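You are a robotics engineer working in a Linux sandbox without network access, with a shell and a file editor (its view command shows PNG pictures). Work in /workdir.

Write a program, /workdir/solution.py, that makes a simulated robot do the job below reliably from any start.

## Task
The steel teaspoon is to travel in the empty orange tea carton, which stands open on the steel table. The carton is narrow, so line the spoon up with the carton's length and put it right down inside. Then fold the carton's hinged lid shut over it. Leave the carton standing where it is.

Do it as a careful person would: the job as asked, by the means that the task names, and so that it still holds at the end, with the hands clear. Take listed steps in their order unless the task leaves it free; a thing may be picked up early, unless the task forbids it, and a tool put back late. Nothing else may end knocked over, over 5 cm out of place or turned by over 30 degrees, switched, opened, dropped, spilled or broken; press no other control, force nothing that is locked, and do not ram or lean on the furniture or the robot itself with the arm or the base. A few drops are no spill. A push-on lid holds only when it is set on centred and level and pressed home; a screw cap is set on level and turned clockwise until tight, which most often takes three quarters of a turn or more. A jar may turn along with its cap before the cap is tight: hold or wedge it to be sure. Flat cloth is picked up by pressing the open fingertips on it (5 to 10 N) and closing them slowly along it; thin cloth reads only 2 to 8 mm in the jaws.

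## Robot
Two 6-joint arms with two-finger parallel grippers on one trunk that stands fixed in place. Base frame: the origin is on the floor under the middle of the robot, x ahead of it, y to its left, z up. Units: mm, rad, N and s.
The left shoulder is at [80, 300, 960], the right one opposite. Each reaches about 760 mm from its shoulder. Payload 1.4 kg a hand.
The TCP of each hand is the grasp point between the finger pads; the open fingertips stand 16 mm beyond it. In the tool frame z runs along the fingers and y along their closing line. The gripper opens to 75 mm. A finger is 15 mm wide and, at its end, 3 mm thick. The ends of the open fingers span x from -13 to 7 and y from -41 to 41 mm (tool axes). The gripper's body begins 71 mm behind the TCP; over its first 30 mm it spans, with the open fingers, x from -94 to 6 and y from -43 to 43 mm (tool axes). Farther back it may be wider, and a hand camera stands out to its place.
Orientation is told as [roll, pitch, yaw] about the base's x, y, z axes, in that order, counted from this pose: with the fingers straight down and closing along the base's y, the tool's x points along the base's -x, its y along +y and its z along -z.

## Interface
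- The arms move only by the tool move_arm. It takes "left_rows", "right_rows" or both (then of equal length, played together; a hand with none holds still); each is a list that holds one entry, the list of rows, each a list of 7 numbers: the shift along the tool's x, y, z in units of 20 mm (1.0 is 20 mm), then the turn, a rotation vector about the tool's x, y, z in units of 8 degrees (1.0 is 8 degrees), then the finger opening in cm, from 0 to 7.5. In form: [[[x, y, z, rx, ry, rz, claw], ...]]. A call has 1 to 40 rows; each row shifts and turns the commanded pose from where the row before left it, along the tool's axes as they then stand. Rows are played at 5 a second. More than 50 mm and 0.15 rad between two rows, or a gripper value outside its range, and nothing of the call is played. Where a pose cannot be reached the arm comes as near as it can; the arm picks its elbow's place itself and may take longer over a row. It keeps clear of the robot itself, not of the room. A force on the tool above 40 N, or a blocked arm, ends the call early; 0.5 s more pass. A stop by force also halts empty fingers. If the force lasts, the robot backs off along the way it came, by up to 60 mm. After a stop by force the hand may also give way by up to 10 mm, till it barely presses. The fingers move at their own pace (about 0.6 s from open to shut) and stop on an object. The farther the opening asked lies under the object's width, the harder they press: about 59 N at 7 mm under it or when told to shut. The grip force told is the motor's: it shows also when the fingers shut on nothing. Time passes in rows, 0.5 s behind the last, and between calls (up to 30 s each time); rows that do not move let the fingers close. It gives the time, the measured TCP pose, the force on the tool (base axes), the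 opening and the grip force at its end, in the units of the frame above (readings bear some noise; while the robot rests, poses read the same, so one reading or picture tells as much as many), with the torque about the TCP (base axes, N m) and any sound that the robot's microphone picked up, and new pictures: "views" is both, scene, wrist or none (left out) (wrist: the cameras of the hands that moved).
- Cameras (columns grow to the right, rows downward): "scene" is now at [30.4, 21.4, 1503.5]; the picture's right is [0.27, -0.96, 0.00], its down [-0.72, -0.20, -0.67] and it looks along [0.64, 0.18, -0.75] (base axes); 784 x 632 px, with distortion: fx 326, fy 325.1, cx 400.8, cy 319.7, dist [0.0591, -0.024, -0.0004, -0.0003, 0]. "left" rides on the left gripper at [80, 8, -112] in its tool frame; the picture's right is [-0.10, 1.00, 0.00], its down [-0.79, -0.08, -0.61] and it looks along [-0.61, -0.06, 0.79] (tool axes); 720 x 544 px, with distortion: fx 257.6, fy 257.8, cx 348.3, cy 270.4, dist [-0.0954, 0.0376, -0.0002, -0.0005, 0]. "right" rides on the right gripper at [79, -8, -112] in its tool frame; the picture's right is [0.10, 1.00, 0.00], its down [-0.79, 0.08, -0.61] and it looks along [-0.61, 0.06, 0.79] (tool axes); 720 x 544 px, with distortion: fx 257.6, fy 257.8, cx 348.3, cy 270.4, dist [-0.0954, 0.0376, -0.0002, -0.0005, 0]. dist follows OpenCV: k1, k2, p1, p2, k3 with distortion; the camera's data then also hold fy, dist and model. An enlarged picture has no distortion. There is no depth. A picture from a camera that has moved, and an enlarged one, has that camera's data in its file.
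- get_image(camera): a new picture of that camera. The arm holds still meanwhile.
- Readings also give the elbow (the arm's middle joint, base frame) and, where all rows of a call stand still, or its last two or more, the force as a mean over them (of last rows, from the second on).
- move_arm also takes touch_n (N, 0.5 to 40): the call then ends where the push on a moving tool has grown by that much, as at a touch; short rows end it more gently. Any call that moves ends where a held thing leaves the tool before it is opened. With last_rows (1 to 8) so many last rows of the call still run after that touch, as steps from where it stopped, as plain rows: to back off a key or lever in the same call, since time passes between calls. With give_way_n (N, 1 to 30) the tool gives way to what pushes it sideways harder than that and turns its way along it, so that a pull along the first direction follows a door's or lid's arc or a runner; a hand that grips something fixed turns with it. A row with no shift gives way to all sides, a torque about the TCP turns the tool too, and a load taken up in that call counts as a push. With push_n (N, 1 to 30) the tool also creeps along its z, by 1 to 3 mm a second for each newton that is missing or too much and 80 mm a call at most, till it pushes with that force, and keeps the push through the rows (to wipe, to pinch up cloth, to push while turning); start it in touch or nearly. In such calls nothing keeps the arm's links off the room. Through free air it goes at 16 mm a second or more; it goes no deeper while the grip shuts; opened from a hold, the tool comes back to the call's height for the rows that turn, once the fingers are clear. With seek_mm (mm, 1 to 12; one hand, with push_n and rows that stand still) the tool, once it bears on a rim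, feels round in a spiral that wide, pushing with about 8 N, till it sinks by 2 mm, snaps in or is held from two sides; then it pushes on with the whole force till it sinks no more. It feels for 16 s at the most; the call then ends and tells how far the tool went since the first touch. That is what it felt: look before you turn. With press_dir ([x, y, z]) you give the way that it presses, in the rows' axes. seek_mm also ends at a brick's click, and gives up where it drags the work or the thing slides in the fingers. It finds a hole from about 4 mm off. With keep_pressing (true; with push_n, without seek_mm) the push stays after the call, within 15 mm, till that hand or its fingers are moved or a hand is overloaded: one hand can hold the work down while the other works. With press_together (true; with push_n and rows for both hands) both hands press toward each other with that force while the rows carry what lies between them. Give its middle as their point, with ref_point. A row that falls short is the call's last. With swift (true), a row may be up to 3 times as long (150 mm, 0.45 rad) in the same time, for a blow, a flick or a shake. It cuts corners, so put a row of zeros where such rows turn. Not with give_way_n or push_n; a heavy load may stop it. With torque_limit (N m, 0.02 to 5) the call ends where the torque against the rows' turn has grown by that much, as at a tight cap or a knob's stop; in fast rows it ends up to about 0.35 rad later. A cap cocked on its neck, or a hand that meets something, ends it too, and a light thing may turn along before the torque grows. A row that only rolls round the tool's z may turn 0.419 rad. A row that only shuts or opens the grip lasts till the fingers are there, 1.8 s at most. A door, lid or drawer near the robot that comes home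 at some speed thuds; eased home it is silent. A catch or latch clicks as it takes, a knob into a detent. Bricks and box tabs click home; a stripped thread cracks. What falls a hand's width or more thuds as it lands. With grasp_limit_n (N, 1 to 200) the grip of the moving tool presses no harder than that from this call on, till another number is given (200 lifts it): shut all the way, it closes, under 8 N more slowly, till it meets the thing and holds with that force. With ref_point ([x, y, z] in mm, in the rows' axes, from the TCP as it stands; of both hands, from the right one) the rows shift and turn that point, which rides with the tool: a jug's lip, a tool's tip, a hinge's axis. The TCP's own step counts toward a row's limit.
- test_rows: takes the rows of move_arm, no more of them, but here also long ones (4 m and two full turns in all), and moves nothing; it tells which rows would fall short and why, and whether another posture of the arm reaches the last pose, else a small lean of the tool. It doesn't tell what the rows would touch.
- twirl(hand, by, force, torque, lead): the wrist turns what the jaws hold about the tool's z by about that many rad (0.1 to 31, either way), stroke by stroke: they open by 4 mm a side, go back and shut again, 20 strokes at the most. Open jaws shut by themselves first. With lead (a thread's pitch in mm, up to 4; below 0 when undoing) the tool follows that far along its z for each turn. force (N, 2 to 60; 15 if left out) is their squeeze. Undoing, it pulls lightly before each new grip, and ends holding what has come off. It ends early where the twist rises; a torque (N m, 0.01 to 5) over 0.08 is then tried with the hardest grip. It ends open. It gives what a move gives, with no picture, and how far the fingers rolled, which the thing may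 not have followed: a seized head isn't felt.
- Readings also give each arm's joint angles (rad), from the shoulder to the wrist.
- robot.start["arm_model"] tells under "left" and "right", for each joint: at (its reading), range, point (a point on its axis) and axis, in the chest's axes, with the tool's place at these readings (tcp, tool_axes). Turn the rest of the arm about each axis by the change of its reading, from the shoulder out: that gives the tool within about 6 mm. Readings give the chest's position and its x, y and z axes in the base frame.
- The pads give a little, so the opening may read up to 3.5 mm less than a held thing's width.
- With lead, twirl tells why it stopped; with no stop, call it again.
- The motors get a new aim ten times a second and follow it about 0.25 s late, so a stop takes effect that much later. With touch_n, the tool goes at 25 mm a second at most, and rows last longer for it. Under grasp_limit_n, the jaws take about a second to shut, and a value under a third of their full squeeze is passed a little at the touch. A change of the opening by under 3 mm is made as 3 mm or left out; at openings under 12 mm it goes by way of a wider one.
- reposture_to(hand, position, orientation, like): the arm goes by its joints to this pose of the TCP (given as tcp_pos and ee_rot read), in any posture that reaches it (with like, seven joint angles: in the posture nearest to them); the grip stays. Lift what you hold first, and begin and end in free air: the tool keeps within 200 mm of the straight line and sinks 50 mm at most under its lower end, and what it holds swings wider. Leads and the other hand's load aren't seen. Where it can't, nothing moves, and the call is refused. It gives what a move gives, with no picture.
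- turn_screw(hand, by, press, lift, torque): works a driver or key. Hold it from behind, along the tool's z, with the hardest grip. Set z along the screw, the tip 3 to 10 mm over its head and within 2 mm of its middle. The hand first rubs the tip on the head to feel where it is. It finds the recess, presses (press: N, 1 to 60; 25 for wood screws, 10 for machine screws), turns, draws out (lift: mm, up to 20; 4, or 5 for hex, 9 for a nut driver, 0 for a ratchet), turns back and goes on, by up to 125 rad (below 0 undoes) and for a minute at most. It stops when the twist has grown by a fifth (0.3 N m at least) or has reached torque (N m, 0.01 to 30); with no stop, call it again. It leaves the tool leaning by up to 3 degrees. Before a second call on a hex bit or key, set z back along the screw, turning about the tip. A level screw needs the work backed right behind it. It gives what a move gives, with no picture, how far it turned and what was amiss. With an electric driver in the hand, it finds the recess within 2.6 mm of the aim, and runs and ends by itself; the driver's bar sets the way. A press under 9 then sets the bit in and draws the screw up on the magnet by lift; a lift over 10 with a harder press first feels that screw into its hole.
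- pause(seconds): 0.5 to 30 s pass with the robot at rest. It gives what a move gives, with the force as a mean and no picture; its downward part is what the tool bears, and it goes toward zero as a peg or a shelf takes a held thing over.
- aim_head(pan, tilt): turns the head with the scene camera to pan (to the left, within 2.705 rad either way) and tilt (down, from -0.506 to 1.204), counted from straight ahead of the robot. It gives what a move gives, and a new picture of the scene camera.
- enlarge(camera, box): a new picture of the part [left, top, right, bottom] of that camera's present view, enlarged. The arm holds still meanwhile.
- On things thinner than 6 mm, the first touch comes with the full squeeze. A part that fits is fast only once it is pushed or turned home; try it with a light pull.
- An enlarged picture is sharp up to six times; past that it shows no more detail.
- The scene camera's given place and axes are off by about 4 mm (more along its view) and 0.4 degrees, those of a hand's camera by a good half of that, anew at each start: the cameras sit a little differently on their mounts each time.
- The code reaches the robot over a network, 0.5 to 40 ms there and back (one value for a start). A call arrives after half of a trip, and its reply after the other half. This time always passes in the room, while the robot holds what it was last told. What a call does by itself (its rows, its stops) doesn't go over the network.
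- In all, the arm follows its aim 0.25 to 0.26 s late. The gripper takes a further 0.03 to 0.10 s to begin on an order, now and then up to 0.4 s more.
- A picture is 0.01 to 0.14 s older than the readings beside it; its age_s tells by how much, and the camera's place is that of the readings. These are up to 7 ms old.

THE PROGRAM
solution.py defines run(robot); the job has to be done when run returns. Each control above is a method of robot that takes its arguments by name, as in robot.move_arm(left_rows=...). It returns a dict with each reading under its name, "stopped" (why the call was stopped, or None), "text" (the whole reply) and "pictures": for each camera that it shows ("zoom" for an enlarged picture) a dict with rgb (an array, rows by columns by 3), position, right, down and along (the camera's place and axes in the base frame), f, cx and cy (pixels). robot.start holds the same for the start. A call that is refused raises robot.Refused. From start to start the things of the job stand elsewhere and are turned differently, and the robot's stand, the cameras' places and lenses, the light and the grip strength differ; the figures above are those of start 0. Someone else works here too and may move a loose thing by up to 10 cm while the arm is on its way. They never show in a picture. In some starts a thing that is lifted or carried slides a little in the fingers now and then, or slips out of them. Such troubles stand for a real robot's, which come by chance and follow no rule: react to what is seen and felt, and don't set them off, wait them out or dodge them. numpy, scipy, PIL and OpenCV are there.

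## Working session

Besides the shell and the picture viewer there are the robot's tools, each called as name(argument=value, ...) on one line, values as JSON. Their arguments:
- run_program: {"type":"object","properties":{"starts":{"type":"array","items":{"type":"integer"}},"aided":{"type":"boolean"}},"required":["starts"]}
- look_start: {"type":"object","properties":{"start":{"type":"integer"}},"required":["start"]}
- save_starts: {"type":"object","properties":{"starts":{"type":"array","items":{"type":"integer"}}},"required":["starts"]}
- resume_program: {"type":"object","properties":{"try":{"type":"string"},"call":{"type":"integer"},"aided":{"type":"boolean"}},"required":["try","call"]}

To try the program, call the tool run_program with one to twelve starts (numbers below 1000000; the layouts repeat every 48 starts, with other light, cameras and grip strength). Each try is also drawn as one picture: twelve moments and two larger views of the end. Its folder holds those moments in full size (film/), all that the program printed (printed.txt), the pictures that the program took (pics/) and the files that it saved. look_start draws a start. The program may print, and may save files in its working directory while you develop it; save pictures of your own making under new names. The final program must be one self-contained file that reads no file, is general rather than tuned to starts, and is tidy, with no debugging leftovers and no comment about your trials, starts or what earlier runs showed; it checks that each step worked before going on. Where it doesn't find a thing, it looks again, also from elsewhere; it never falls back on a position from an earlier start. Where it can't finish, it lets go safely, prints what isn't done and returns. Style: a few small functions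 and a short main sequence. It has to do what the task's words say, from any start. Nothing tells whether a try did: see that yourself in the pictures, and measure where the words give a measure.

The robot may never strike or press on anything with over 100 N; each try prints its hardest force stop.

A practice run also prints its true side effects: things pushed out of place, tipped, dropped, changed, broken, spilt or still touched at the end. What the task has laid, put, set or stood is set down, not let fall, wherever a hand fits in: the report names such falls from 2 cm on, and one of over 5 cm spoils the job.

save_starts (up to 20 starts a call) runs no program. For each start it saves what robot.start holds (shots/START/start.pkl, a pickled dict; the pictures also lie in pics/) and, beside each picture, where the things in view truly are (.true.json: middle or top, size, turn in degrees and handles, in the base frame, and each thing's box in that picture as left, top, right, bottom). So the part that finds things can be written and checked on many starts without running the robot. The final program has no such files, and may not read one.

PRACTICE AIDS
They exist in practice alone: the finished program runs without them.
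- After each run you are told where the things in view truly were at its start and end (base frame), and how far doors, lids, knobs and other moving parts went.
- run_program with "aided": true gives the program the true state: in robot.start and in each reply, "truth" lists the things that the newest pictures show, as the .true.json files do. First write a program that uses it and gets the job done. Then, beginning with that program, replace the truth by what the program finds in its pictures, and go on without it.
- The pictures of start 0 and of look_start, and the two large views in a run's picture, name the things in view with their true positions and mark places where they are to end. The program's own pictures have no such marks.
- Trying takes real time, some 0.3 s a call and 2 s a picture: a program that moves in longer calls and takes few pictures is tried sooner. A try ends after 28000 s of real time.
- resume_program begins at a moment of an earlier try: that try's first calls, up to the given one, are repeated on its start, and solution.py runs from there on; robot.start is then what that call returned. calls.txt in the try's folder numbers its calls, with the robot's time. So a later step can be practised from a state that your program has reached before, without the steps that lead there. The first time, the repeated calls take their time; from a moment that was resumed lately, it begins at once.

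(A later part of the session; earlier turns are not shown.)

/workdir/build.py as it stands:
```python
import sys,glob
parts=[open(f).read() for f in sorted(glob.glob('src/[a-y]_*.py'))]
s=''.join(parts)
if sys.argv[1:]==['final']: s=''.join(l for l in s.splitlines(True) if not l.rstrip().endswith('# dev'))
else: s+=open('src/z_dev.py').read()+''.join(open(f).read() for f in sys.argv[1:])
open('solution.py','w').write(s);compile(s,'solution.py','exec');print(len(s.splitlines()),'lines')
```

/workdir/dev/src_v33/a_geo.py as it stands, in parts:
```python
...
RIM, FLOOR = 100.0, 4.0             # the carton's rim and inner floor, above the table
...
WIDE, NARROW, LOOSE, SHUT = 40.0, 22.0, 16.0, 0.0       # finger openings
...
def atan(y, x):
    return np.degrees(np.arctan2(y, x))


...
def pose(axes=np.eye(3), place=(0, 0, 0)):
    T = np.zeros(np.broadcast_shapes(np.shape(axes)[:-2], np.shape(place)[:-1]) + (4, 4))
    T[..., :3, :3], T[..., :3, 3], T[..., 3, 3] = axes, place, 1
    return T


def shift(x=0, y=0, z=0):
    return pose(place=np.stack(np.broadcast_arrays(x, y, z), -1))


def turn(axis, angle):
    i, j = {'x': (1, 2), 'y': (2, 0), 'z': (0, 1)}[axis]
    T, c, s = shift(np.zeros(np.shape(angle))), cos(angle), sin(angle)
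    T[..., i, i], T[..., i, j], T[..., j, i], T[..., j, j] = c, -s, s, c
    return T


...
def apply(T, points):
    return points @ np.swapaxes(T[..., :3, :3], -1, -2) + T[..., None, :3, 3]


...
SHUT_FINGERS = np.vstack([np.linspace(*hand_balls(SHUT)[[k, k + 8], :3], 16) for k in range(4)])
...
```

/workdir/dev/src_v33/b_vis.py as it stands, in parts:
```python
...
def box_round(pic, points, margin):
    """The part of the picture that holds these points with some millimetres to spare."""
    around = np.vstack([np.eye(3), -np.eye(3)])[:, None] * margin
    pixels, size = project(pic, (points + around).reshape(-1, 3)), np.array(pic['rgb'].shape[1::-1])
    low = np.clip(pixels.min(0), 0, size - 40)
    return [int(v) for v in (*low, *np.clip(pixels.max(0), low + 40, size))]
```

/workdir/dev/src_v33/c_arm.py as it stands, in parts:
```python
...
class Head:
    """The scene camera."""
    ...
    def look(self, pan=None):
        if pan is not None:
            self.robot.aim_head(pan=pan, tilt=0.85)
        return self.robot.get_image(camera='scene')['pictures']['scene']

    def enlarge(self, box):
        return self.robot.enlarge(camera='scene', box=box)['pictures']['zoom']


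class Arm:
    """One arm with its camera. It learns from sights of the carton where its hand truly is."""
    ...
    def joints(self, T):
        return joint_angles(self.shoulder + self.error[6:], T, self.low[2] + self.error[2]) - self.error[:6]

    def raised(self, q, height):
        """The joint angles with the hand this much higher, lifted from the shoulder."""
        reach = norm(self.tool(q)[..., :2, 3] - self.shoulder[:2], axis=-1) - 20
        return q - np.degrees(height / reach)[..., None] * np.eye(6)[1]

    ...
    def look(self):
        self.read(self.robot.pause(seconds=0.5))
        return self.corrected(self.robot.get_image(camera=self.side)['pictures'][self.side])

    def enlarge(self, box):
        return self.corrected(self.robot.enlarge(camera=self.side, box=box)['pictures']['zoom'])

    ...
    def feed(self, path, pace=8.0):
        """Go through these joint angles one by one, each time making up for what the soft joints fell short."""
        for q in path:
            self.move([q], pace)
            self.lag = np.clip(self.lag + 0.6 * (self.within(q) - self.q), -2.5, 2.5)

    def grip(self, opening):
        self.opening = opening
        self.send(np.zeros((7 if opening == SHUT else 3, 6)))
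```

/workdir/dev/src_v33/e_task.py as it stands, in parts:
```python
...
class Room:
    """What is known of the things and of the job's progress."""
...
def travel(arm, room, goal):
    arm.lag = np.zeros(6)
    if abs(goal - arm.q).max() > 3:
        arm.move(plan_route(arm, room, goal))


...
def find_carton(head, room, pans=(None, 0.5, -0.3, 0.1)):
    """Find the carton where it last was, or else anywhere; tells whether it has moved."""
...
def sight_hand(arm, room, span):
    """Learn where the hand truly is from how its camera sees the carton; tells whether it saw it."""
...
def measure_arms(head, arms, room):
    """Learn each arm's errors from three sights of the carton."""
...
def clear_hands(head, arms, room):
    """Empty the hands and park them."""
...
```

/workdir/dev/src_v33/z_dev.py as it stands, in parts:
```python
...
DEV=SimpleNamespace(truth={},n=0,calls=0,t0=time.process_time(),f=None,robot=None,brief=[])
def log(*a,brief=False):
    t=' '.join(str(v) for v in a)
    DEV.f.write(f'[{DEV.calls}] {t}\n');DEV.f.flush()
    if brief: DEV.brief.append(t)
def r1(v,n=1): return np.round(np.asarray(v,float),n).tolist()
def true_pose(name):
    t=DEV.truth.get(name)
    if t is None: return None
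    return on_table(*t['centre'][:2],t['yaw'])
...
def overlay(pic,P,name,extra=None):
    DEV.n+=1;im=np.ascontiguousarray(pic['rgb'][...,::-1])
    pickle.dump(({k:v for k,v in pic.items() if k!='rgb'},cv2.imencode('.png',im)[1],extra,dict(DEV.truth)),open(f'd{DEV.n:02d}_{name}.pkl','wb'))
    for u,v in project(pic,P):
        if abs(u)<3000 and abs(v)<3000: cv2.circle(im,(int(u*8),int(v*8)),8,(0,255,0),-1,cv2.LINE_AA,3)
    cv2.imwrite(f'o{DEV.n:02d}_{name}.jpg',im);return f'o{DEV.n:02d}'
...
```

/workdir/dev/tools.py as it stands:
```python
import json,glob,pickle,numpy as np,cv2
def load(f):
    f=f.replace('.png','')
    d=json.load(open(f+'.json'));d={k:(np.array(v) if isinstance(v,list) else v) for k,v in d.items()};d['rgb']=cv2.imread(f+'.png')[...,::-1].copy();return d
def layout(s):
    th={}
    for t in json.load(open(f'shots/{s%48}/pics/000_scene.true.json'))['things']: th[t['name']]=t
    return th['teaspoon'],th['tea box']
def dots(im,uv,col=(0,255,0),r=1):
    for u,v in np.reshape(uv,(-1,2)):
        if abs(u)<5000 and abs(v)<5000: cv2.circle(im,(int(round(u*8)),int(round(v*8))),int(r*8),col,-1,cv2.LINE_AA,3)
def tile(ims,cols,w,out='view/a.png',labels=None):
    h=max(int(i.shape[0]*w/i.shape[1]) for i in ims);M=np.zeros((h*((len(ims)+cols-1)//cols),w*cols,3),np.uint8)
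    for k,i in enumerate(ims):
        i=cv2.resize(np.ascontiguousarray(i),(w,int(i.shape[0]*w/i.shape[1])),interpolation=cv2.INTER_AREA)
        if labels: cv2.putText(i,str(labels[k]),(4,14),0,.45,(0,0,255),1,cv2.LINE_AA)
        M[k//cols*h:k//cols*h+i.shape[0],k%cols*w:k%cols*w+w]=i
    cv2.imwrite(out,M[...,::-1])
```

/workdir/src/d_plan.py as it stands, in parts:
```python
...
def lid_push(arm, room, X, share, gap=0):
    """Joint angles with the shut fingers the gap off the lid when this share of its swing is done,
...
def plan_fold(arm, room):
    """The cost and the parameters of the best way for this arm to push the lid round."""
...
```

```bash
cd /workdir && ls runs | tail -20 && ls runs/034_start234 runs/034_start234/film && grep -n '' runs/034_start234/log.txt | sed -n '/FOLD/,+45p' | cut -c1-220
```

```text
031_start72
031_start87
031_start90
032_start104
032_start59
032_start61
032_start70
032_start87
032_start89
033_start120
033_start138
033_start51
033_start64
033_start65
033_start69
033_start81
033_start95
034_start138
034_start186
034_start234
runs/034_start234:
calls.txt
d01_carton.pkl
d02_sight.pkl
d03_sight.pkl
d04_sight.pkl
d05_sight.pkl
d06_sight.pkl
d07_sight.pkl
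d08_carton.pkl
d09_spoon.pkl
d100_carton.pkl
d101_carton.pkl
d102_carton.pkl
d103_carton.pkl
d104_carton.pkl
d105_carton.pkl
d106_carton.pkl
d107_carton.pkl
d108_carton.pkl
d109_carton.pkl
d110_carton.pkl
d111_carton.pkl
d112_carton.pkl
d113_carton.pkl
d114_carton.pkl
d11_spoon.pkl
d12_carton.pkl
d13_spoon.pkl
d15_spoon.pkl
d16_carton.pkl
d17_spoon.pkl
d19_spoon.pkl
d20_carton.pkl
d21_spoon.pkl
d23_spoon.pkl
d24_carton.pkl
d25_spoon.pkl
d27_spoon.pkl
d28_carton.pkl
d29_spoon.pkl
d31_spoon.pkl
d32_carton.pkl
d33_spoon.pkl
d35_spoon.pkl
d36_hold.pkl
d37_carton.pkl
d38_spoon.pkl
d40_spoon.pkl
d41_carton.pkl
d42_spoon.pkl
d44_spoon.pkl
d45_hold.pkl
d46_hold.pkl
d47_in.pkl
d48_carton.pkl
d49_spoon.pkl
d50_sight.pkl
d51_carton.pkl
d52_carton.pkl
d53_carton.pkl
d54_carton.pkl
d55_carton.pkl
d56_carton.pkl
d57_carton.pkl
d58_carton.pkl
d59_carton.pkl
d60_carton.pkl
d61_carton.pkl
d62_carton.pkl
d63_carton.pkl
d64_carton.pkl
d65_carton.pkl
d66_carton.pkl
d67_carton.pkl
d68_carton.pkl
d69_carton.pkl
d70_carton.pkl
d71_carton.pkl
d72_carton.pkl
d73_carton.pkl
d74_carton.pkl
d75_carton.pkl
d76_carton.pkl
d77_carton.pkl
d78_carton.pkl
d79_carton.pkl
d80_carton.pkl
d81_carton.pkl
d82_carton.pkl
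d83_carton.pkl
d84_carton.pkl
d85_carton.pkl
d86_carton.pkl
d87_carton.pkl
d88_carton.pkl
d89_carton.pkl
d90_carton.pkl
d91_carton.pkl
d92_carton.pkl
d93_carton.pkl
d94_carton.pkl
d95_carton.pkl
d96_carton.pkl
d97_carton.pkl
d98_carton.pkl
d99_carton.pkl
film
film.png
log.txt
o01_carton.jpg
o02_sight.jpg
o03_sight.jpg
o04_sight.jpg
o05_sight.jpg
o06_sight.jpg
o07_sight.jpg
o08_carton.jpg
o09_spoon.jpg
o100_carton.jpg
o101_carton.jpg
o102_carton.jpg
o103_carton.jpg
o104_carton.jpg
o105_carton.jpg
o106_carton.jpg
o107_carton.jpg
o108_carton.jpg
o109_carton.jpg
o10_bare.jpg
o110_carton.jpg
o111_carton.jpg
o112_carton.jpg
o113_carton.jpg
o114_carton.jpg
o11_spoon.jpg
o12_carton.jpg
o13_spoon.jpg
o14_bare.jpg
o15_spoon.jpg
o16_carton.jpg
o17_spoon.jpg
o18_bare.jpg
o19_spoon.jpg
o20_carton.jpg
o21_spoon.jpg
o22_bare.jpg
o23_spoon.jpg
o24_carton.jpg
o25_spoon.jpg
o26_bare.jpg
o27_spoon.jpg
o28_carton.jpg
o29_spoon.jpg
o30_bare.jpg
o31_spoon.jpg
o32_carton.jpg
o33_spoon.jpg
o34_bare.jpg
o35_spoon.jpg
o36_hold.jpg
o37_carton.jpg
o38_spoon.jpg
o39_bare.jpg
o40_spoon.jpg
o41_carton.jpg
o42_spoon.jpg
o43_bare.jpg
o44_spoon.jpg
o45_hold.jpg
o46_hold.jpg
o47_in.jpg
o48_carton.jpg
o49_spoon.jpg
o50_sight.jpg
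o51_carton.jpg
o52_carton.jpg
o53_carton.jpg
o54_carton.jpg
o55_carton.jpg
o56_carton.jpg
o57_carton.jpg
o58_carton.jpg
o59_carton.jpg
o60_carton.jpg
o61_carton.jpg
o62_carton.jpg
o63_carton.jpg
o64_carton.jpg
o65_carton.jpg
o66_carton.jpg
o67_carton.jpg
o68_carton.jpg
o69_carton.jpg
o70_carton.jpg
o71_carton.jpg
o72_carton.jpg
o73_carton.jpg
o74_carton.jpg
o75_carton.jpg
o76_carton.jpg
o77_carton.jpg
o78_carton.jpg
o79_carton.jpg
o80_carton.jpg
o81_carton.jpg
o82_carton.jpg
o83_carton.jpg
o84_carton.jpg
o85_carton.jpg
o86_carton.jpg
o87_carton.jpg
o88_carton.jpg
o89_carton.jpg
o90_carton.jpg
o91_carton.jpg
o92_carton.jpg
o93_carton.jpg
o94_carton.jpg
o95_carton.jpg
o96_carton.jpg
o97_carton.jpg
o98_carton.jpg
o99_carton.jpg
pics
printed.txt
solution.py

runs/034_start234/film:
00_0s.png
01_193s.png
02_393s.png
03_488s.png
04_501s.png
05_515s.png
06_528s.png
07_535s.png
08_544s.png
09_551s.png
10_560s.png
11_565s.png
264:[265] FOLD l 0
265:[266]    mv l 7 [329.0, 293.0, 1182.0] miss [3.8, -0.5, 1.1] 0.5 F [0.0, -1.0, -1.0] w 0.0  
266:[267]    mv l 17 [641.0, 57.0, 1094.0] miss [-0.1, 0.5, 5.7] 0.4 F [-7.0, 3.0, -2.0] w 0.0  
267:[270] sight left o50 q0.93 0.84 tool off [-2.6, 0.7, -1.1, 0.2, -0.4, 0.2] carton [-3.9, 1.0, -1.0, 0.4, 0.2, -0.3]
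268:[271]    mv l 7 [648.0, 56.0, 1055.0] miss [0.3, 2.2, 5.8] 0.6 F [-4.0, 3.0, 0.0] w 0.0  
269:[272]    mv l 2 [648.0, 55.0, 1054.0] miss [0.5, 0.8, 4.8] 0.6 F [-1.0, 1.0, 0.0] w 0.0  
270:[273] new orange 0
271:[274]    mv l 4 [661.0, 52.0, 1053.0] miss [0.2, -1.5, 0.3] 0.3 F [-6.0, 2.0, -1.0] w 0.0  
272:[275]    mv l 4 [671.0, 50.0, 1055.0] miss [-0.1, -2.7, -0.4] 0.2 F [-7.0, 2.0, -2.0] w 0.0  
273:[276]    mv l 4 [683.0, 51.0, 1056.0] miss [0.2, -1.1, 0.6] 0.2 F [-10.0, 2.0, -3.0] w 0.0  
274:[277]    mv l 4 [693.0, 51.0, 1053.0] miss [-0.2, -0.9, 0.3] 0.3 F [-8.0, 2.0, -2.0] w 0.0  
275:[278]    mv l 4 [702.0, 51.0, 1048.0] miss [0.3, -0.9, 0.5] 0.4 F [-9.0, 2.0, -2.0] w 0.0  
276:[279]    mv l 4 [710.0, 51.0, 1041.0] miss [0.7, 0.2, -0.0] 0.2 F [-8.0, 2.0, -2.0] w 0.0  
277:[280]    mv l 3 [715.0, 51.0, 1033.0] miss [-0.2, -0.1, 0.2] 0.1 F [1.0, -0.0, 1.0] w 0.0  
278:[281]    mv l 3 [717.0, 52.0, 1026.0] miss [-1.6, 1.1, 1.3] 0.4 F [-7.0, 3.0, 1.0] w 0.0  
279:[282]    mv l 5 [721.0, 50.0, 1019.0] miss [0.5, -1.0, 1.1] 0.4 F [-4.0, 1.0, 0.0] w 0.0  
280:[283]    mv l 2 [722.0, 51.0, 1018.0] miss [1.4, -0.1, 2.1] 0.7 F [2.0, 0.0, 2.0] w 0.0  
281:[284]    mv l 2 [721.0, 50.0, 1015.0] miss [1.0, -0.4, 2.0] 0.7 F [-3.0, 0.0, 0.0] w 0.0  
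282:[285]    mv l 2 [721.0, 50.0, 1015.0] miss [0.8, -0.2, 4.6] 0.9 F [-2.0, 1.0, 1.0] w 0.0  
283:[286]    mv l 2 [721.0, 51.0, 1011.0] miss [0.7, 0.0, 4.3] 0.8 F [-9.0, 3.0, -2.0] w 0.0  
284:[287]    mv l 2 [722.0, 50.0, 1010.0] miss [0.6, -0.1, 6.2] 1.1 F [-5.0, 1.0, 0.0] w 0.0  
285:[288]    mv l 2 [722.0, 50.0, 1007.0] miss [1.3, -0.3, 5.6] 1.2 F [-8.0, 2.0, -0.0] w 0.0  
286:[289]    mv l 2 [722.0, 50.0, 1006.0] miss [1.1, -0.4, 8.2] 1.4 F [1.0, -0.0, 3.0] w 0.0  
287:[290]    mv l 2 [723.0, 50.0, 1004.0] miss [1.1, -0.0, 8.5] 1.4 F [0.0, -0.0, 2.0] w 0.0  
288:[291]    mv l 2 [723.0, 50.0, 997.0] miss [1.1, 0.1, 5.3] 0.9 F [-7.0, 2.0, -0.0] w 0.0  
289:[292]    mv l 2 [723.0, 50.0, 997.0] miss [1.0, 0.1, 8.0] 1.1 F [-2.0, 0.0, 2.0] w 0.0  
290:[293]    mv l 2 [722.0, 50.0, 994.0] miss [0.7, -0.1, 7.4] 1.3 F [-0.0, 1.0, 3.0] w 0.0  
291:[293] ! the left hand met nothing where it should hav
292:[294]    mv l 7 [721.0, 51.0, 1024.0] miss [2.0, -0.1, -18.4] 1.3 F [5.0, -2.0, 0.0] w 0.0  
293:[295]    mv l 19 [331.0, 295.0, 1183.0] miss [4.8, -1.0, 0.9] 1.0 F [2.0, -2.0, 2.0] w 0.0  
294:[297] carton o51 q0.49 lid 0 [732.8, 42.2, 894.4] [-2.6, 55.1, -9.6, 0.0, 0.0, 1.7]
295:[298] carton o52 q0.40 lid 0 [861.6, 36.6, 897.4] [0.8, -73.7, -6.6, -0.0, -0.0, -179.1]
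296:[301] carton o53 q0.44 lid 0 [739.4, 47.0, 897.1] [2.6, 48.9, -6.9, 0.0, 0.0, 0.7]
297:[302] carton o54 q0.50 lid 0 [870.8, 38.7, 901.7] [3.5, -82.8, -2.3, -0.0, -0.0, -179.4]
298:[305] carton o55 q0.56 lid 0 [727.3, 42.5, 899.2] [-2.7, 60.7, -4.8, 0.0, 0.0, 1.4]
299:[306] carton o56 q0.51 lid 0 [843.8, 37.5, 897.0] [0.4, -55.9, -7.0, 0.0, 0.0, 4.0]
300:[309] carton o57 q0.47 lid 0 [739.3, 44.7, 893.9] [0.3, 48.8, -10.1, 0.0, 0.0, 0.8]
301:[310] carton o58 q0.51 lid 0 [857.8, 37.4, 906.5] [1.3, -69.9, 2.5, -0.0, -0.0, -179.0]
302:[310] ! the carton was not found
303:[312] carton o59 q0.43 lid 0 [739.3, 44.2, 894.9] [-0.2, 48.8, -9.1, 0.0, 0.0, 1.0]
304:[313] carton o60 q0.51 lid 0 [857.5, 37.5, 906.7] [1.3, -69.5, 2.7, -0.0, -0.0, -179.0]
305:[316] carton o61 q0.44 lid 0 [739.4, 47.0, 897.8] [2.6, 48.9, -6.2, 0.0, 0.0, 0.6]
306:[317] carton o62 q0.48 lid 0 [871.0, 38.4, 901.6] [3.2, -83.0, -2.4, -0.0, -0.0, -179.4]
307:[320] carton o63 q0.55 lid 0 [727.2, 42.6, 899.2] [-2.7, 60.7, -4.8, 0.0, 0.0, 1.5]
308:[321] carton o64 q0.52 lid 0 [847.0, 37.7, 895.1] [0.8, -59.1, -8.9, 0.0, 0.0, 4.3]
309:[324] carton o65 q0.45 lid 0 [739.3, 44.6, 894.6] [0.2, 48.8, -9.4, 0.0, 0.0, 0.4]
```

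```bash
cd /workdir && cat runs/034_start234/printed.txt | tail -30 | cut -c1-600; sed -n '255,300p' runs/034_start234/calls.txt | cut -c1-150; grep -h 'fold [lr]' runs/034_start234/log.txt; cat runs/034_start234/../../shots/42/pics/*scene*.true.json | head -80
```

```text
Not done: the lid is not shut.
e spoon slipped | STAGE 172 r f0 s1 p0 l0 k0 | PICK 141 r f0 s-32 p16 l0 k0 | ! the spoon slipped | PICK 164 r f0 s-32 p16 l-7 k0 | DIP 144/18 | ! the spoon slipped | STAGE 180 r f0 s1 p24 l0 k0 | ! the spoon slipped | PICK 173 r f0 s-44 p24 l7 k0 | DIP 148/14 | in [2.0, -16.0, 11.0] 13 | FOLD l 0 | ! the left hand met nothing where it should hav | ! the carton was not found | ! the carton was not found | ! the carton was not found | ! the carton was not found | ! the carton was not found | ! the carton was not found | ! the carton was not found | ! the carton was not found | cpu 165 calls 415
255 403.6 s move_arm
256 404.8 s move_arm
257 405.9 s move_arm
258 411.0 s move_arm
259 411.0 s get_image
260 411.0 s enlarge
261 416.9 s move_arm
262 417.9 s pause
263 417.9 s get_image
264 417.9 s enlarge
265 422.9 s move_arm
266 429.3 s move_arm
267 433.3 s move_arm
268 434.3 s pause
269 434.3 s get_image
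270 434.5 s enlarge
271 436.7 s move_arm
272 437.6 s move_arm
273 437.6 s get_image
274 438.9 s move_arm
275 440.2 s move_arm
276 441.6 s move_arm
277 442.9 s move_arm
278 444.2 s move_arm
279 445.5 s move_arm
280 446.6 s move_arm
281 447.7 s move_arm
282 449.2 s move_arm
283 450.2 s move_arm
284 451.1 s move_arm
285 452.0 s move_arm
286 452.9 s move_arm
287 453.8 s move_arm
288 454.7 s move_arm
289 455.6 s move_arm
290 456.6 s move_arm
291 457.5 s move_arm
292 458.4 s move_arm
293 459.3 s move_arm
294 461.2 s move_arm
295 465.5 s move_arm
296 465.6 s get_image
297 465.6 s enlarge
298 467.0 s enlarge
299 469.1 s aim_head
300 469.1 s get_image
[265] fold l 0 [0.0, 43.0, 116.0, -4.0, -73.0, 0.0, -0.0, -0.0]
[265] fold r 0 [-1.0, 43.0, 102.0, 14.0, 54.0, -1.0, -0.0, -0.0]
{"time_s": 0.0, "things": [{"name": "teaspoon", "centre": [479.0, -99.0, 911.0], "size": [140.0, 29.0, 14.0], "yaw": -73.0, "tilt": 0, "foot_top_z": [904.0, 918.0], "handles": [[473.0, -81.0, 911.0]], "box": [431, 416, 491, 438]}, {"name": "tea box", "centre": [709.0, 45.0, 954.0], "size": [150.0, 58.0, 100.0], "yaw": 86.0, "tilt": 0, "foot_top_z": [904.0, 1004.0], "box": [371, 326, 429, 366]}, {"name": "tea box lid", "centre": [672.0, 48.0, 1036.0], "handles": [[664.0, 54.0, 1067.0]], "moves": "turns", "axis": [-0.07, -1.0, 0.0], "pivot": [680.0, 47.0, 1005.0], "now": 105.0, "shut_open": [0.0, 105.0], "box": [368, 317, 429, 337]}, {"name": "can opener head", "centre": [295.0, 593.0, 917.0], "handles": [[292.0, 593.0, 982.0]], "moves": "slides", "axis": [0.0, 0.0, 1.0], "now": -0.0, "shut_open": [0.0, 100.0], "box": [111, 529, 135, 558]}, {"name": "red jar lid", "centre": [598.0, 428.0, 907.0], "size": [53.0, 53.0, 7.0], "yaw": -90.0, "tilt": 0, "foot_top_z": [904.0, 911.0], "box": [238, 374, 262, 388]}]}
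```

View /workdir/runs/034_start234/film.png

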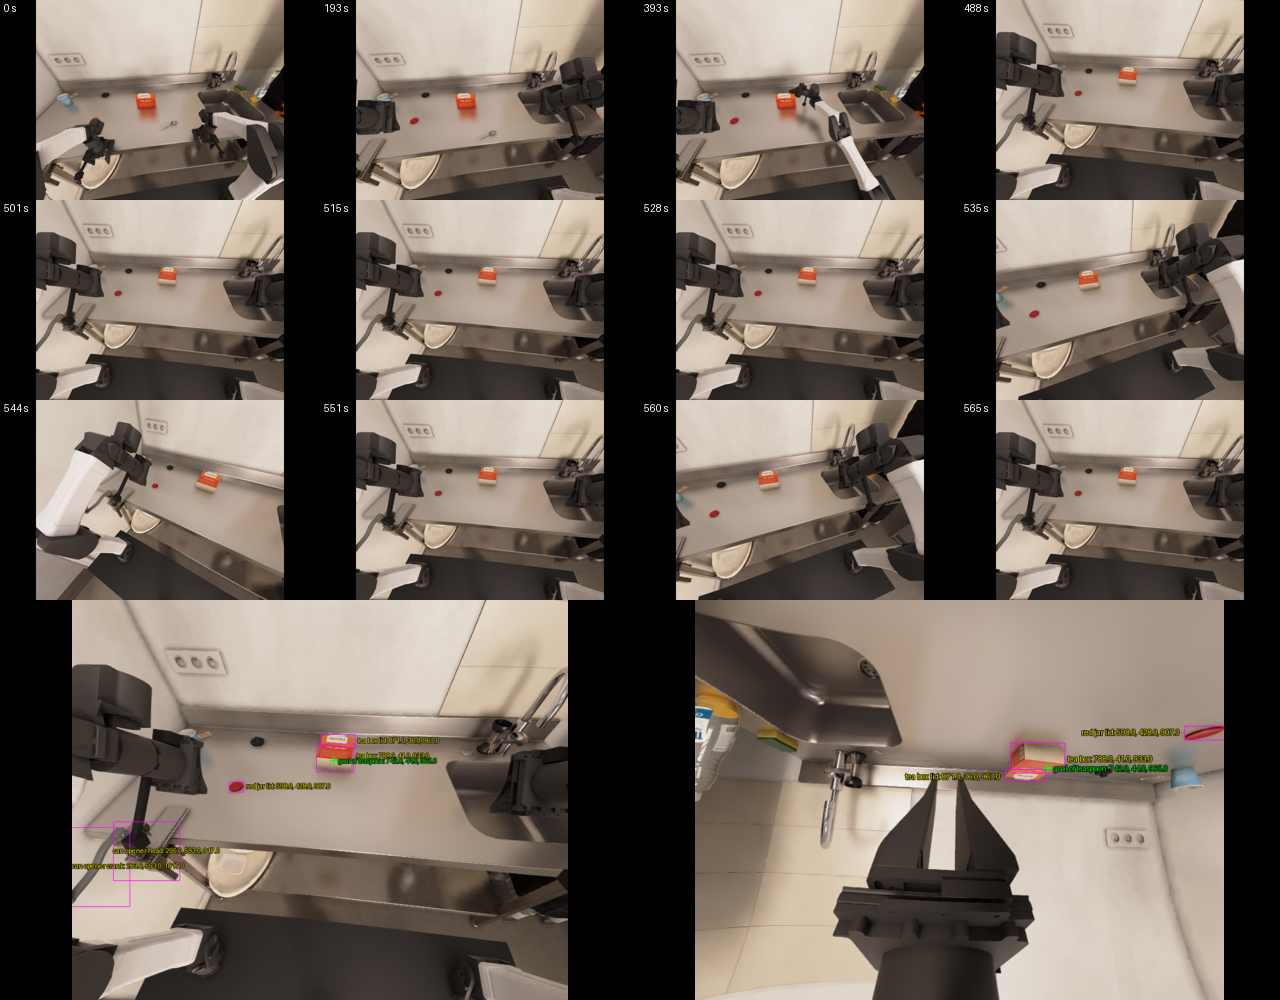

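```bash
cd /workdir && ls dev | tr '\n' ' '; ls -t dev/x*.py | head -3 | xargs tail -n 60 | cut -c1-220; grep -h -A0 'sight left' runs/034_start234/log.txt
```

```text
base.py e1.py e2.py e3.py e4.py e5.py e6.py geo0.py kin.py kin0.py lib0.py mk_sights.py off.py recs.py sights.pkl spec.pkl src_v18 src_v22 src_v25 src_v31 src_v33 stat2.py stat5.py stat_dip.py stat_pick.py stat_pinch.py stat_slip.py stat_stage.py sub.py t_42.py t_dip.py t_dip2.py t_dip3.py t_dip4.py t_dip5.py t_fold.py t_g56.py t_guess.py t_guess2.py t_hold.py t_hold2.py t_lid.py t_lid2.py t_plan.py t_post.py t_sight.py t_sight2.py t_spec.py t_spec2.py t_spoon.py t_top.py tools.py v1.py v2.py v3.py vis0.py x1.py x2.py x3.py x4.py x5.py ==> dev/x5.py <==


def real_run(robot):
    head, arms, room = Head(robot), [Arm(robot, 'left'), Arm(robot, 'right')], Room()
    DEV.room = room;rng=np.random.default_rng(int(robot.start['right_tcp_pos'][0]*10+robot.start['left_tcp_pos'][1]*10));n=0
    class Force:
        F=25
        def __getattr__(s,k): return getattr(robot,k)
        def move_arm(s,**kw): return robot.move_arm(**dict(kw,grasp_limit_n=Force.F))
    for a in arms: a.robot=Force()
    combos=list(product((-42,-30),(0,1),(25,10)));rng.shuffle(combos)
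    for _ in range(70):
        try:
            clear_hands(head, arms, room)
            if not room.measured:
                find_carton(head, room);measure_arms(head, arms, room)
            if not sight_spoon(head, room):
                find_carton(head, room);continue
            room.tried=[]
            room.bare = bare_table(roughness(room.picture, room.carton), room)
            along,match,Force.F=combos[n%8];rolled=9<abs(room.roll)<90
            lean=0.9*room.roll*match*rolled
            opts=[(easiest(arm,room,room.spoon[None],Grip(along,p,f,lean))[0][0]+rng.uniform(0,4)+p*p/200+f/30,arm,Grip(along,p,f,lean)) for arm in arms for p in range(-24,25,8) for f in (0,180)]
            c,arm,grip=min(opts,key=lambda o:o[0]);test=c<14
            if not test:
                Force.F=25
                c,arm,grip=min([(*best_lift(arm,room,p,f)[:1],arm,best_lift(arm,room,p,f)[1]) for arm in arms for p in (-32,0,32) for f in (0,180)],key=lambda o:o[0])
            tag=f"X s{along} m{match} F{Force.F} tilt {DEV.truth['teaspoon']['tilt']} est {room.roll:.0f} {arm.side[0]} {gdesc(grip)}";W=[]
            n+=test and rolled
            try:
                pick(arm, room, grip);W.append(arm.width)
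                if test and arm.width>3:
                    check_hold(arm,room);q=arm.q.copy();up=arm.raised(q,80)
                    arm.move([up]);tilted=arm.joints(arm.tool(up)@arm.held@shift(-40)@turn('y',35)@shift(40)@inv(arm.held))
                    arm.move([tilted]);W.append(arm.width);arm.read(robot.pause(seconds=12));W.append(arm.width)
                    arm.move([up,q]);W.append(arm.width)
            except Setback as e:
                W.append(str(e)[10:22]);raise
            finally:
                if test: log(tag,W)
            spots,prices=bare_spots(room,400)
            g=room.grip._replace(lean=0 if (rolled and not match) or arm.width<3 else rng.choice([-19,19]),skew=0)
            cost=pinch_cost(arm,room,spots@seat(g),WIDE)+prices+norm(spots[:,:2,3]-[500,-100],axis=1)/15
            q=arm.joints(spots[cost.argmin()]@seat(g))
            travel(arm, room, arm.raised(q, HOVER));touch_table(arm, q);arm.move([arm.q], 4);arm.grip(NARROW);arm.held=None;arm.move([arm.raised(q, HOVER)], 10)
        except Setback as e:
            log('!',e)
        if n>=24 or DEV.calls>1300: break

==> dev/x4.py <==


def real_run(robot):
    global squared
    head, arms, room = Head(robot), [Arm(robot, 'left'), Arm(robot, 'right')], Room()
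    DEV.room = room;rng=np.random.default_rng(int(robot.start['right_tcp_pos'][0]*10+robot.start['left_tcp_pos'][1]*10));old=squared;n=0
    for _ in range(60):
        try:
            clear_hands(head, arms, room)
            if not room.measured:
                find_carton(head, room);measure_arms(head, arms, room)
            if not sight_spoon(head, room):
                find_carton(head, room);continue
            room.tried=[]
            room.bare = bare_table(roughness(room.picture, room.carton), room)
            along=int(rng.choice([-57,-42,-33]));match=bool(rng.random()<0.35)
            squared=old if match else (lambda grip,room: grip)
            opts=[(easiest(arm,room,room.spoon[None],squared(Grip(along,p,f),room))[0][0]+rng.uniform(0,4),arm,Grip(along,p,f)) for arm in arms for p in range(-32,33,8) for f in (0,180)]
            c,arm,grip=min(opts,key=lambda o:o[0])
            if c>12:
                c,arm,grip=min([(*best_lift(arm,room,p,f)[:1],arm,best_lift(arm,room,p,f)[1]) for arm in arms for p in (-32,0,32) for f in (0,180)],key=lambda o:o[0])
            log(f'PICK 0 {arm.side[0]} {gdesc(grip)}')
            pick(arm, room, grip)
            n+=1
            spots=bare_spots(room,400)
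            lay(arm,room,spots,norm(spots[:,:2,3]-[500,-60],axis=1)/15+3*over(70-carton_distance(apply(inv(room.carton) @ spots, SPOON_POINTS), room.lid).min(-1)))
        except Setback as e:
            log('!',e);n+=1
        if n>=26: break

==> dev/x3.py <==

def real_run(robot):
    head, arms = Head(robot), [Arm(robot, 'left'), Arm(robot, 'right')]
    room = SimpleNamespace(carton=None, lid=LID_OPEN, picture=None, bare=None, spoon=None, posture=None, grip=None,
                           grips=None, tried=[], measured=False, released=False, stowed=False)
    DEV.room = room
    for arm in arms:
        arm.opening = WIDE
        arm.move([PARKED])
    tests=[(0,45),(49,0),(21,30),(42,15),(35,0),(14,45),(56,0),(0,30),(28,15),(49,0)]
    for k in range(14):
        if not tests: break
        try:
            if room.carton is not None: clear_hands(head, arms, room)
            find_carton(head, room)
            if not room.measured: measure_arms(head, arms, room)
            find_spoon(head, arms, room)
            room.bare = bare_table(roughness(room.picture, room.carton), room);room.tried=[]
            lean,skew=tests[0];opts=[]
            for arm,facing,pitch,a,b in product(arms,(0,180),range(-48,49,8),(1,-1),(1,-1)):
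                along=np.array([-44,-30,-15,0,12]);g=Grip(along,pitch,facing,a*lean,b*skew);T=room.spoon@pinch(g)
                swung = apply(inv(room.carton) @ T @ inv(seat(g)), SPOON_POINTS)
                c=(pinch_cost(arm,room,T,straddle(g))+RANDOM.uniform(0,8,5)+ 5 * over(3 - hand_distance(apply(inv(pinch(g)), SPOON_OUTLINE[0]), straddle(g)).min(-1))
                    + 5 * over(abs(skew) / 4 - carton_distance(swung, room.lid).min(-1)))
                opts.append((c.min(),arm,g._replace(along=along[c.argmin()])))
            c,arm,g=min(opts,key=lambda o:o[0])
            log(f'T {c:.0f}',arm.side[0],gdesc(g),brief=True)
            if c>150: tests.append(tests.pop(0));continue
            tests.pop(0)
            pick(arm,room,g)
            log('w',arm.width,brief=True)
            overlay(arm.look(),apply(arm.tool()@arm.held,SPOON_OUTLINE[0]),'lift')
            spots=bare_spots(room)[1:]
            free = carton_distance(apply(inv(room.carton) @ spots, SPOON_POINTS), room.lid).min(-1)
            lay(arm,room,spots,over(110-free)+abs(norm(spots[:,:2,3]-arm.shoulder[:2],axis=1)-560)/5+RANDOM.uniform(0,10,len(spots)))
        except Setback as t: log('!',str(t)[:30],brief=True)
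[8] sight left o02 q0.81 0.94 tool off [-1.5, -4.0, 7.8, 0.6, -1.7, 3.1] carton [-11.3, 16.5, 2.8, 1.8, 3.1, -0.2]
--
[12] sight left o03 q0.88 0.94 tool off [-2.4, -0.4, 5.6, 0.4, -0.7, 0.0] carton [4.3, 2.0, 4.7, -0.6, -0.2, 0.5]
--
[16] sight left o04 q0.94 0.81 tool off [-1.2, -4.7, -1.5, -0.5, -0.1, 0.2] carton [2.5, -1.3, -1.6, 0.2, 0.3, -0.3]
--
[270] sight left o50 q0.93 0.84 tool off [-2.6, 0.7, -1.1, 0.2, -0.4, 0.2] carton [-3.9, 1.0, -1.0, 0.4, 0.2, -0.3]
```

```bash
cd /workdir && cat > dev/x6.py <<'EOF'

PLAN=dict(r=[43,43],steps=np.arange(105,50,-4.0),pace=5)
def lab_push(arm, room, X, lid, radius, gap):
    share=1-lid/room.lid
    down, side, roll = (X[..., 2:5] + share * X[..., 5:8]).T
    way = room.carton[:3, 3] - arm.shoulder
    axes = turn('z', atan(way[1], way[0])) @ turn('y', down) @ turn('x', side) @ turn('z', roll)
    face = room.carton @ shift(0, 29, RIM + 1) @ turn('x', -lid)
    hand = shift(X[..., 0], -radius) @ pose((inv(face) @ axes)[..., :3, :3]) @ shift(-1, 0, -16)
    x, y, z = np.moveaxis(apply(hand, SHUT_FINGERS), -1, 0)
    past = (-z * (abs(x) < 77) * (-y < 59 + 11 * (abs(x - 6) < 38))).max(-1)
    return arm.joints(face @ shift(z=past + gap) @ hand)
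def state(head,C0):
    head.look();t=DEV.truth['tea box'];l=DEV.truth['tea box lid']
    return t['tilt'],l['now'],r1(apply(inv(C0),np.array([t['centre'],l['pivot']]))-[[0,0,50],[0,29,101]],0)
def real_run(robot):
    head=Head(robot)
    r=robot.pause(seconds=0.5);r['pictures']={s:robot.get_image(camera=s)['pictures'][s] for s in ('left','right')};robot.start=r
    arms, room = [Arm(robot, 'left'), Arm(robot, 'right')], Room();DEV.room=room
    head.look();room.carton=C0=true_pose('tea box');arm=arms[0]
    arm.opening=SHUT
    sight_hand(arm,room,(24.,7.));sight_hand(arm,room,(7.,2.5))
    x=np.array([0,43,116,-4,-73,0,0,0.0]);P=PLAN
    arm.feed([lab_push(arm,room,x,105,P['r'][0],12)]*2)
    for k,lid in enumerate(P['steps']):
        rad=np.interp(k,np.linspace(0,len(P['steps'])-1,len(P['r'])),P['r'])
        arm.feed([lab_push(arm,room,x,lid,rad,1)],P['pace'])
        s=state(head,C0);log(f'{lid:.0f} r{rad:.0f}',s[0],s[1],s[2][1][1:],brief=True)
        if s[0]>8:
            arm.feed([lab_push(arm,room,x,105,rad,5)],3);log(state(head,C0),brief=True);break
EOF
python build.py dev/x6.py
```

```text
1415 lines
```

resume_program(try="034_start234", call=267, aided=true)

```text
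start 234: the program ran to its end; ended at 454 s after 40 calls; force stops 0; side effects: none; picture: runs/035_start234/film.png
truly, at the start (base frame, mm): teaspoon middle [479.0, -99.0, 911.0], turned -73.0 degrees; tea box middle [709.0, 45.0, 954.0], turned 86.0 degrees; tea box lid middle [672.0, 48.0, 1036.0], turned to 105.0 degrees (shut 0.0, open 105.0); can opener head middle [295.0, 593.0, 917.0], slid to -0.0 (shut 0.0, open 100.0); red jar lid middle [598.0, 428.0, 907.0], turned -90.0 degrees
truly, at the end (base frame, mm): tea box middle [709.0, 46.0, 954.0], turned 86.0 degrees; tea box lid middle [698.0, 48.0, 1031.0], turned to 55.3 degrees (shut 0.0, open 105.0); red jar lid middle [598.0, 428.0, 907.0], turned -90.0 degrees
truly, parts that move: tea box lid turns from 0 (shut) to 105 (open) degrees: 105 at the start, 55.3 to 105 on the way, 55.3 at the end; can opener head slides from 0 (shut) to 100 (open) mm: -0 at the start, -0 to -0 on the way, -0 at the end
105 r43 0 105.0 [0.0, 0.0] | 101 r43 0 102.9 [0.0, 0.0] | 97 r43 0 99.3 [0.0, 0.0] | 93 r43 0 96.0 [0.0, 0.0] | 89 r43 0 91.7 [0.0, 0.0] | 85 r43 0 87.4 [0.0, 0.0] | 81 r43 0 83.6 [0.0, 0.0] | 77 r43 0 78.9 [0.0, 0.0] | 73 r43 0 76.1 [0.0, 0.0] | 69 r43 0 70.7 [0.0, 0.0] | 65 r43 0 67.5 [0.0, 0.0] | 61 r43 0 64.2 [0.0, 0.0] | 57 r43 0 59.4 [0.0, 0.0] | 53 r43 0 55.3 [0.0, 0.0] | cpu 2 calls 40
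```

```bash
cd /workdir && cat > dev/x7.py <<'EOF'

def real_run(robot):
    head=Head(robot)
    for k in range(3):
        pic=head.look();t=DEV.truth['tea box'];l=DEV.truth['tea box lid']
        log(t['tilt'],l['now'],t['centre'],l['pivot'],DEV.truth.get('teaspoon'),brief=True)
        if k==0: overlay(head.enlarge(box_round(pic,np.array([t['centre']]),130)),np.zeros((1,3)),'z')
        robot.pause(seconds=0.5)
EOF
python build.py dev/x7.py
```

```text
1393 lines
```

resume_program(try="034_start234", call=275, aided=true)

```text
start 234: the program ran to its end; ended at 443 s after 7 calls; force stops 0; side effects: tea box lid is still touched; picture: runs/036_start234/film.png
truly, at the start (base frame, mm): teaspoon middle [479.0, -99.0, 911.0], turned -73.0 degrees; tea box middle [709.0, 45.0, 954.0], turned 86.0 degrees; tea box lid middle [672.0, 48.0, 1036.0], turned to 105.0 degrees (shut 0.0, open 105.0); can opener head middle [295.0, 593.0, 917.0], slid to -0.0 (shut 0.0, open 100.0); red jar lid middle [598.0, 428.0, 907.0], turned -90.0 degrees
truly, at the end (base frame, mm): tea box middle [712.0, 46.0, 956.0], turned 86.0 degrees; tea box lid middle [680.0, 49.0, 1040.0], turned to 103.9 degrees (shut 0.0, open 105.0); red jar lid middle [598.0, 428.0, 907.0], turned -90.0 degrees
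truly, parts that move: tea box lid turns from 0 (shut) to 105 (open) degrees: 105 at the start, 103.9 to 105 on the way, 103.9 at the end; can opener head slides from 0 (shut) to 100 (open) mm: -0 at the start, -0 to -0 on the way, -0 at the end
3 104.0 [712.0, 46.0, 956.0] [686.0, 48.0, 1008.0] None | 3 104.0 [712.0, 46.0, 956.0] [686.0, 48.0, 1008.0] None | 3 103.9 [712.0, 46.0, 956.0] [686.0, 48.0, 1008.0] None | cpu 0 calls 7
```

resume_program(try="034_start234", call=277, aided=true)

```text
start 234: the program ran to its end; ended at 446 s after 7 calls; force stops 0; side effects: tea box lid is still touched; picture: runs/037_start234/film.png
truly, at the start (base frame, mm): teaspoon middle [479.0, -99.0, 911.0], turned -73.0 degrees; tea box middle [709.0, 45.0, 954.0], turned 86.0 degrees; tea box lid middle [672.0, 48.0, 1036.0], turned to 105.0 degrees (shut 0.0, open 105.0); can opener head middle [295.0, 593.0, 917.0], slid to -0.0 (shut 0.0, open 100.0); red jar lid middle [598.0, 428.0, 907.0], turned -90.0 degrees
truly, at the end (base frame, mm): tea box middle [720.0, 46.0, 959.0], turned 86.0 degrees; tea box lid middle [700.0, 47.0, 1046.0], turned to 103.8 degrees (shut 0.0, open 105.0); red jar lid middle [598.0, 428.0, 907.0], turned -90.0 degrees
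truly, parts that move: tea box lid turns from 0 (shut) to 105 (open) degrees: 105 at the start, 103.8 to 105 on the way, 103.8 at the end; can opener head slides from 0 (shut) to 100 (open) mm: -0 at the start, -0 to -0 on the way, -0 at the end
11 103.9 [719.0, 46.0, 959.0] [701.0, 47.0, 1014.0] None | 11 103.9 [719.0, 46.0, 959.0] [701.0, 47.0, 1014.0] None | 11 103.8 [719.0, 46.0, 959.0] [701.0, 47.0, 1014.0] None | cpu 0 calls 7
```

```bash
cd /workdir && cat dev/t_fold.py dev/off.py | cut -c1-250; cat > dev/x8.py <<'EOF'

def lab_push(arm, room, X, lid, radius, gap):
    share=1-lid/room.lid
    down, side, roll = (X[..., 2:5] + share * X[..., 5:8]).T
    way = room.carton[:3, 3] - arm.shoulder
    axes = turn('z', atan(way[1], way[0])) @ turn('y', down) @ turn('x', side) @ turn('z', roll)
    face = room.carton @ shift(0, 29, RIM + 1) @ turn('x', -lid)
    hand = shift(X[..., 0], -radius) @ pose((inv(face) @ axes)[..., :3, :3]) @ shift(-1, 0, -16)
    x, y, z = np.moveaxis(apply(hand, SHUT_FINGERS), -1, 0)
    past = (-z * (abs(x) < 77) * (-y < 59 + 11 * (abs(x - 6) < 38))).max(-1)
    return arm.joints(face @ shift(z=past + gap) @ hand)
def state(head,C0):
    head.look();t=DEV.truth['tea box'];l=DEV.truth['tea box lid']
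    return t['tilt'],l['now'],r1(apply(inv(C0),np.array([t['centre'],l['pivot']]))-[[0,0,50],[0,29,101]],0)
def real_run(robot):
    head, arms, room = Head(robot), [Arm(robot, 'left'), Arm(robot, 'right')], Room();DEV.room=room
    for _ in range(3):
        try:
            clear_hands(head,arms,room);find_carton(head,room);measure_arms(head,arms,room);break
        except Setback as e: log('!',e,brief=True)
    C0=true_pose('tea box')
    cost, arm, x = min((plan_fold(arm, room) for arm in arms), key=lambda plan: plan[0])
    log(arm.side[0],r1(x,0),brief=True)
    arm.grip(SHUT)
    travel(arm, room, arm.raised(lid_push(arm,room,x,0,15)[0], 40))
    sight_hand(arm, room, (7.0, 2.5))
    for r0,slide in ((44,0),(54,0),(54,0.2),(64,0.3)):
        arm.feed([lab_push(arm,room,x,105,r0,12)]*2);out=[]
        for lid in np.arange(105,60,-4.0):
            rad=r0-slide*(105-lid)
            arm.feed([lab_push(arm,room,x,lid,rad,1)],5)
            s=state(head,C0);out.append(f'{s[0]}/{s[1]:.0f}')
            if s[0]>3: break
        log(f'r{r0} {slide}:',*out,brief=True)
        if s[0]<=3: break
        arm.feed([lab_push(arm,room,x,105,rad,8)],3)
EOF
python build.py dev/x8.py
```

```text
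exec(open('dev/off.py').read())
for s in (13,14,39,45,46,47,22,9,0,17):
    st,arms,room=setup(s);c=room.carton;out=f"{s} {c[:2,3]} yaw {atan(c[1,0],c[0,0]):.0f}"
    for arm in arms:
        t=time.time();P=[plan_fold(arm,room) for _ in range(3)];c,_,x=min(P,key=lambda p:p[0])
        out+=f"\n   {arm.side} {[int(p[0]) for p in P]} {x.round()} past "+str([int(lid_push(arm,room,x,sh)[1]) for sh in np.linspace(0,1,6)])+f' {(time.time()-t)/3:.1f}'
    print(out)
from types import SimpleNamespace
import sys,time,pickle;sys.path.insert(0,'dev')
from tools import *
exec(''.join(open(f'src/{f}.py').read() for f in('a_geo','b_vis','c_arm','d_plan')))
LOG=[]
def note_plan(arm,spoon,x,c): LOG.append(f"{arm.side[0]}{'free' if spoon is None else 'dir'} {c:.0f} s{x[0]:.0f} p{x[1]:.0f} a{x[2]:.0f} r{x[4]:.0f} g{x[7]:.0f}")
def note_shift(arm,facing,along,pitch,lean,spot,c): LOG.append(f"SHIFT {arm.side[0]} {c:.0f} f{facing} s{along:.0f} p{pitch:.0f} l{lean:.0f} {np.round(spot)}")
def note_dip(arm,room,x,c,end,way,wc,bottom): LOG.append(f"DIP {c:.0f} way {wc:.0f}")
def note_fold(arm,x,c): LOG.append(f"{arm.side[0]}fold {c:.0f} {x.round().astype(int)}")
def setup(s):
    st=pickle.load(open(f'shots/{s}/start.pkl','rb'));rb=SimpleNamespace(start=st)
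    arms=[Arm(rb,h) for h in('left','right')];sp,b=layout(s)
    room=SimpleNamespace(carton=on_table(*b['centre'][:2],b['yaw']),lid=LID_OPEN,spoon=on_table(*sp['centre'][:2],sp['yaw']),tried=[],roll=0)
    return st,arms,room

def gdesc(g): return 'none' if g is None else f"f{g.facing} s{g.along:.0f} p{g.pitch} l{g.lean} k{g.skew}"
def note_pick(room,least,arm,grip,put,direct,n):
    t=f"{least:.0f} (dir {direct:.0f} best {min(g[2] for g in room.grips):.0f} n{n}) {arm.side[0]} {gdesc(grip)}"
    if put is not None:
        c=lay_costs(arm,room,put[0],grip)[0];k=(c+put[1]).argmin();T=put[0][k];t+=f" -> {T[:2,3].round()} {atan(T[1,0],T[0,0]):.0f} lay {c[k]:.0f} rest {put[1][k]:.0f}"
    LOG.append(t)
1421 lines
```

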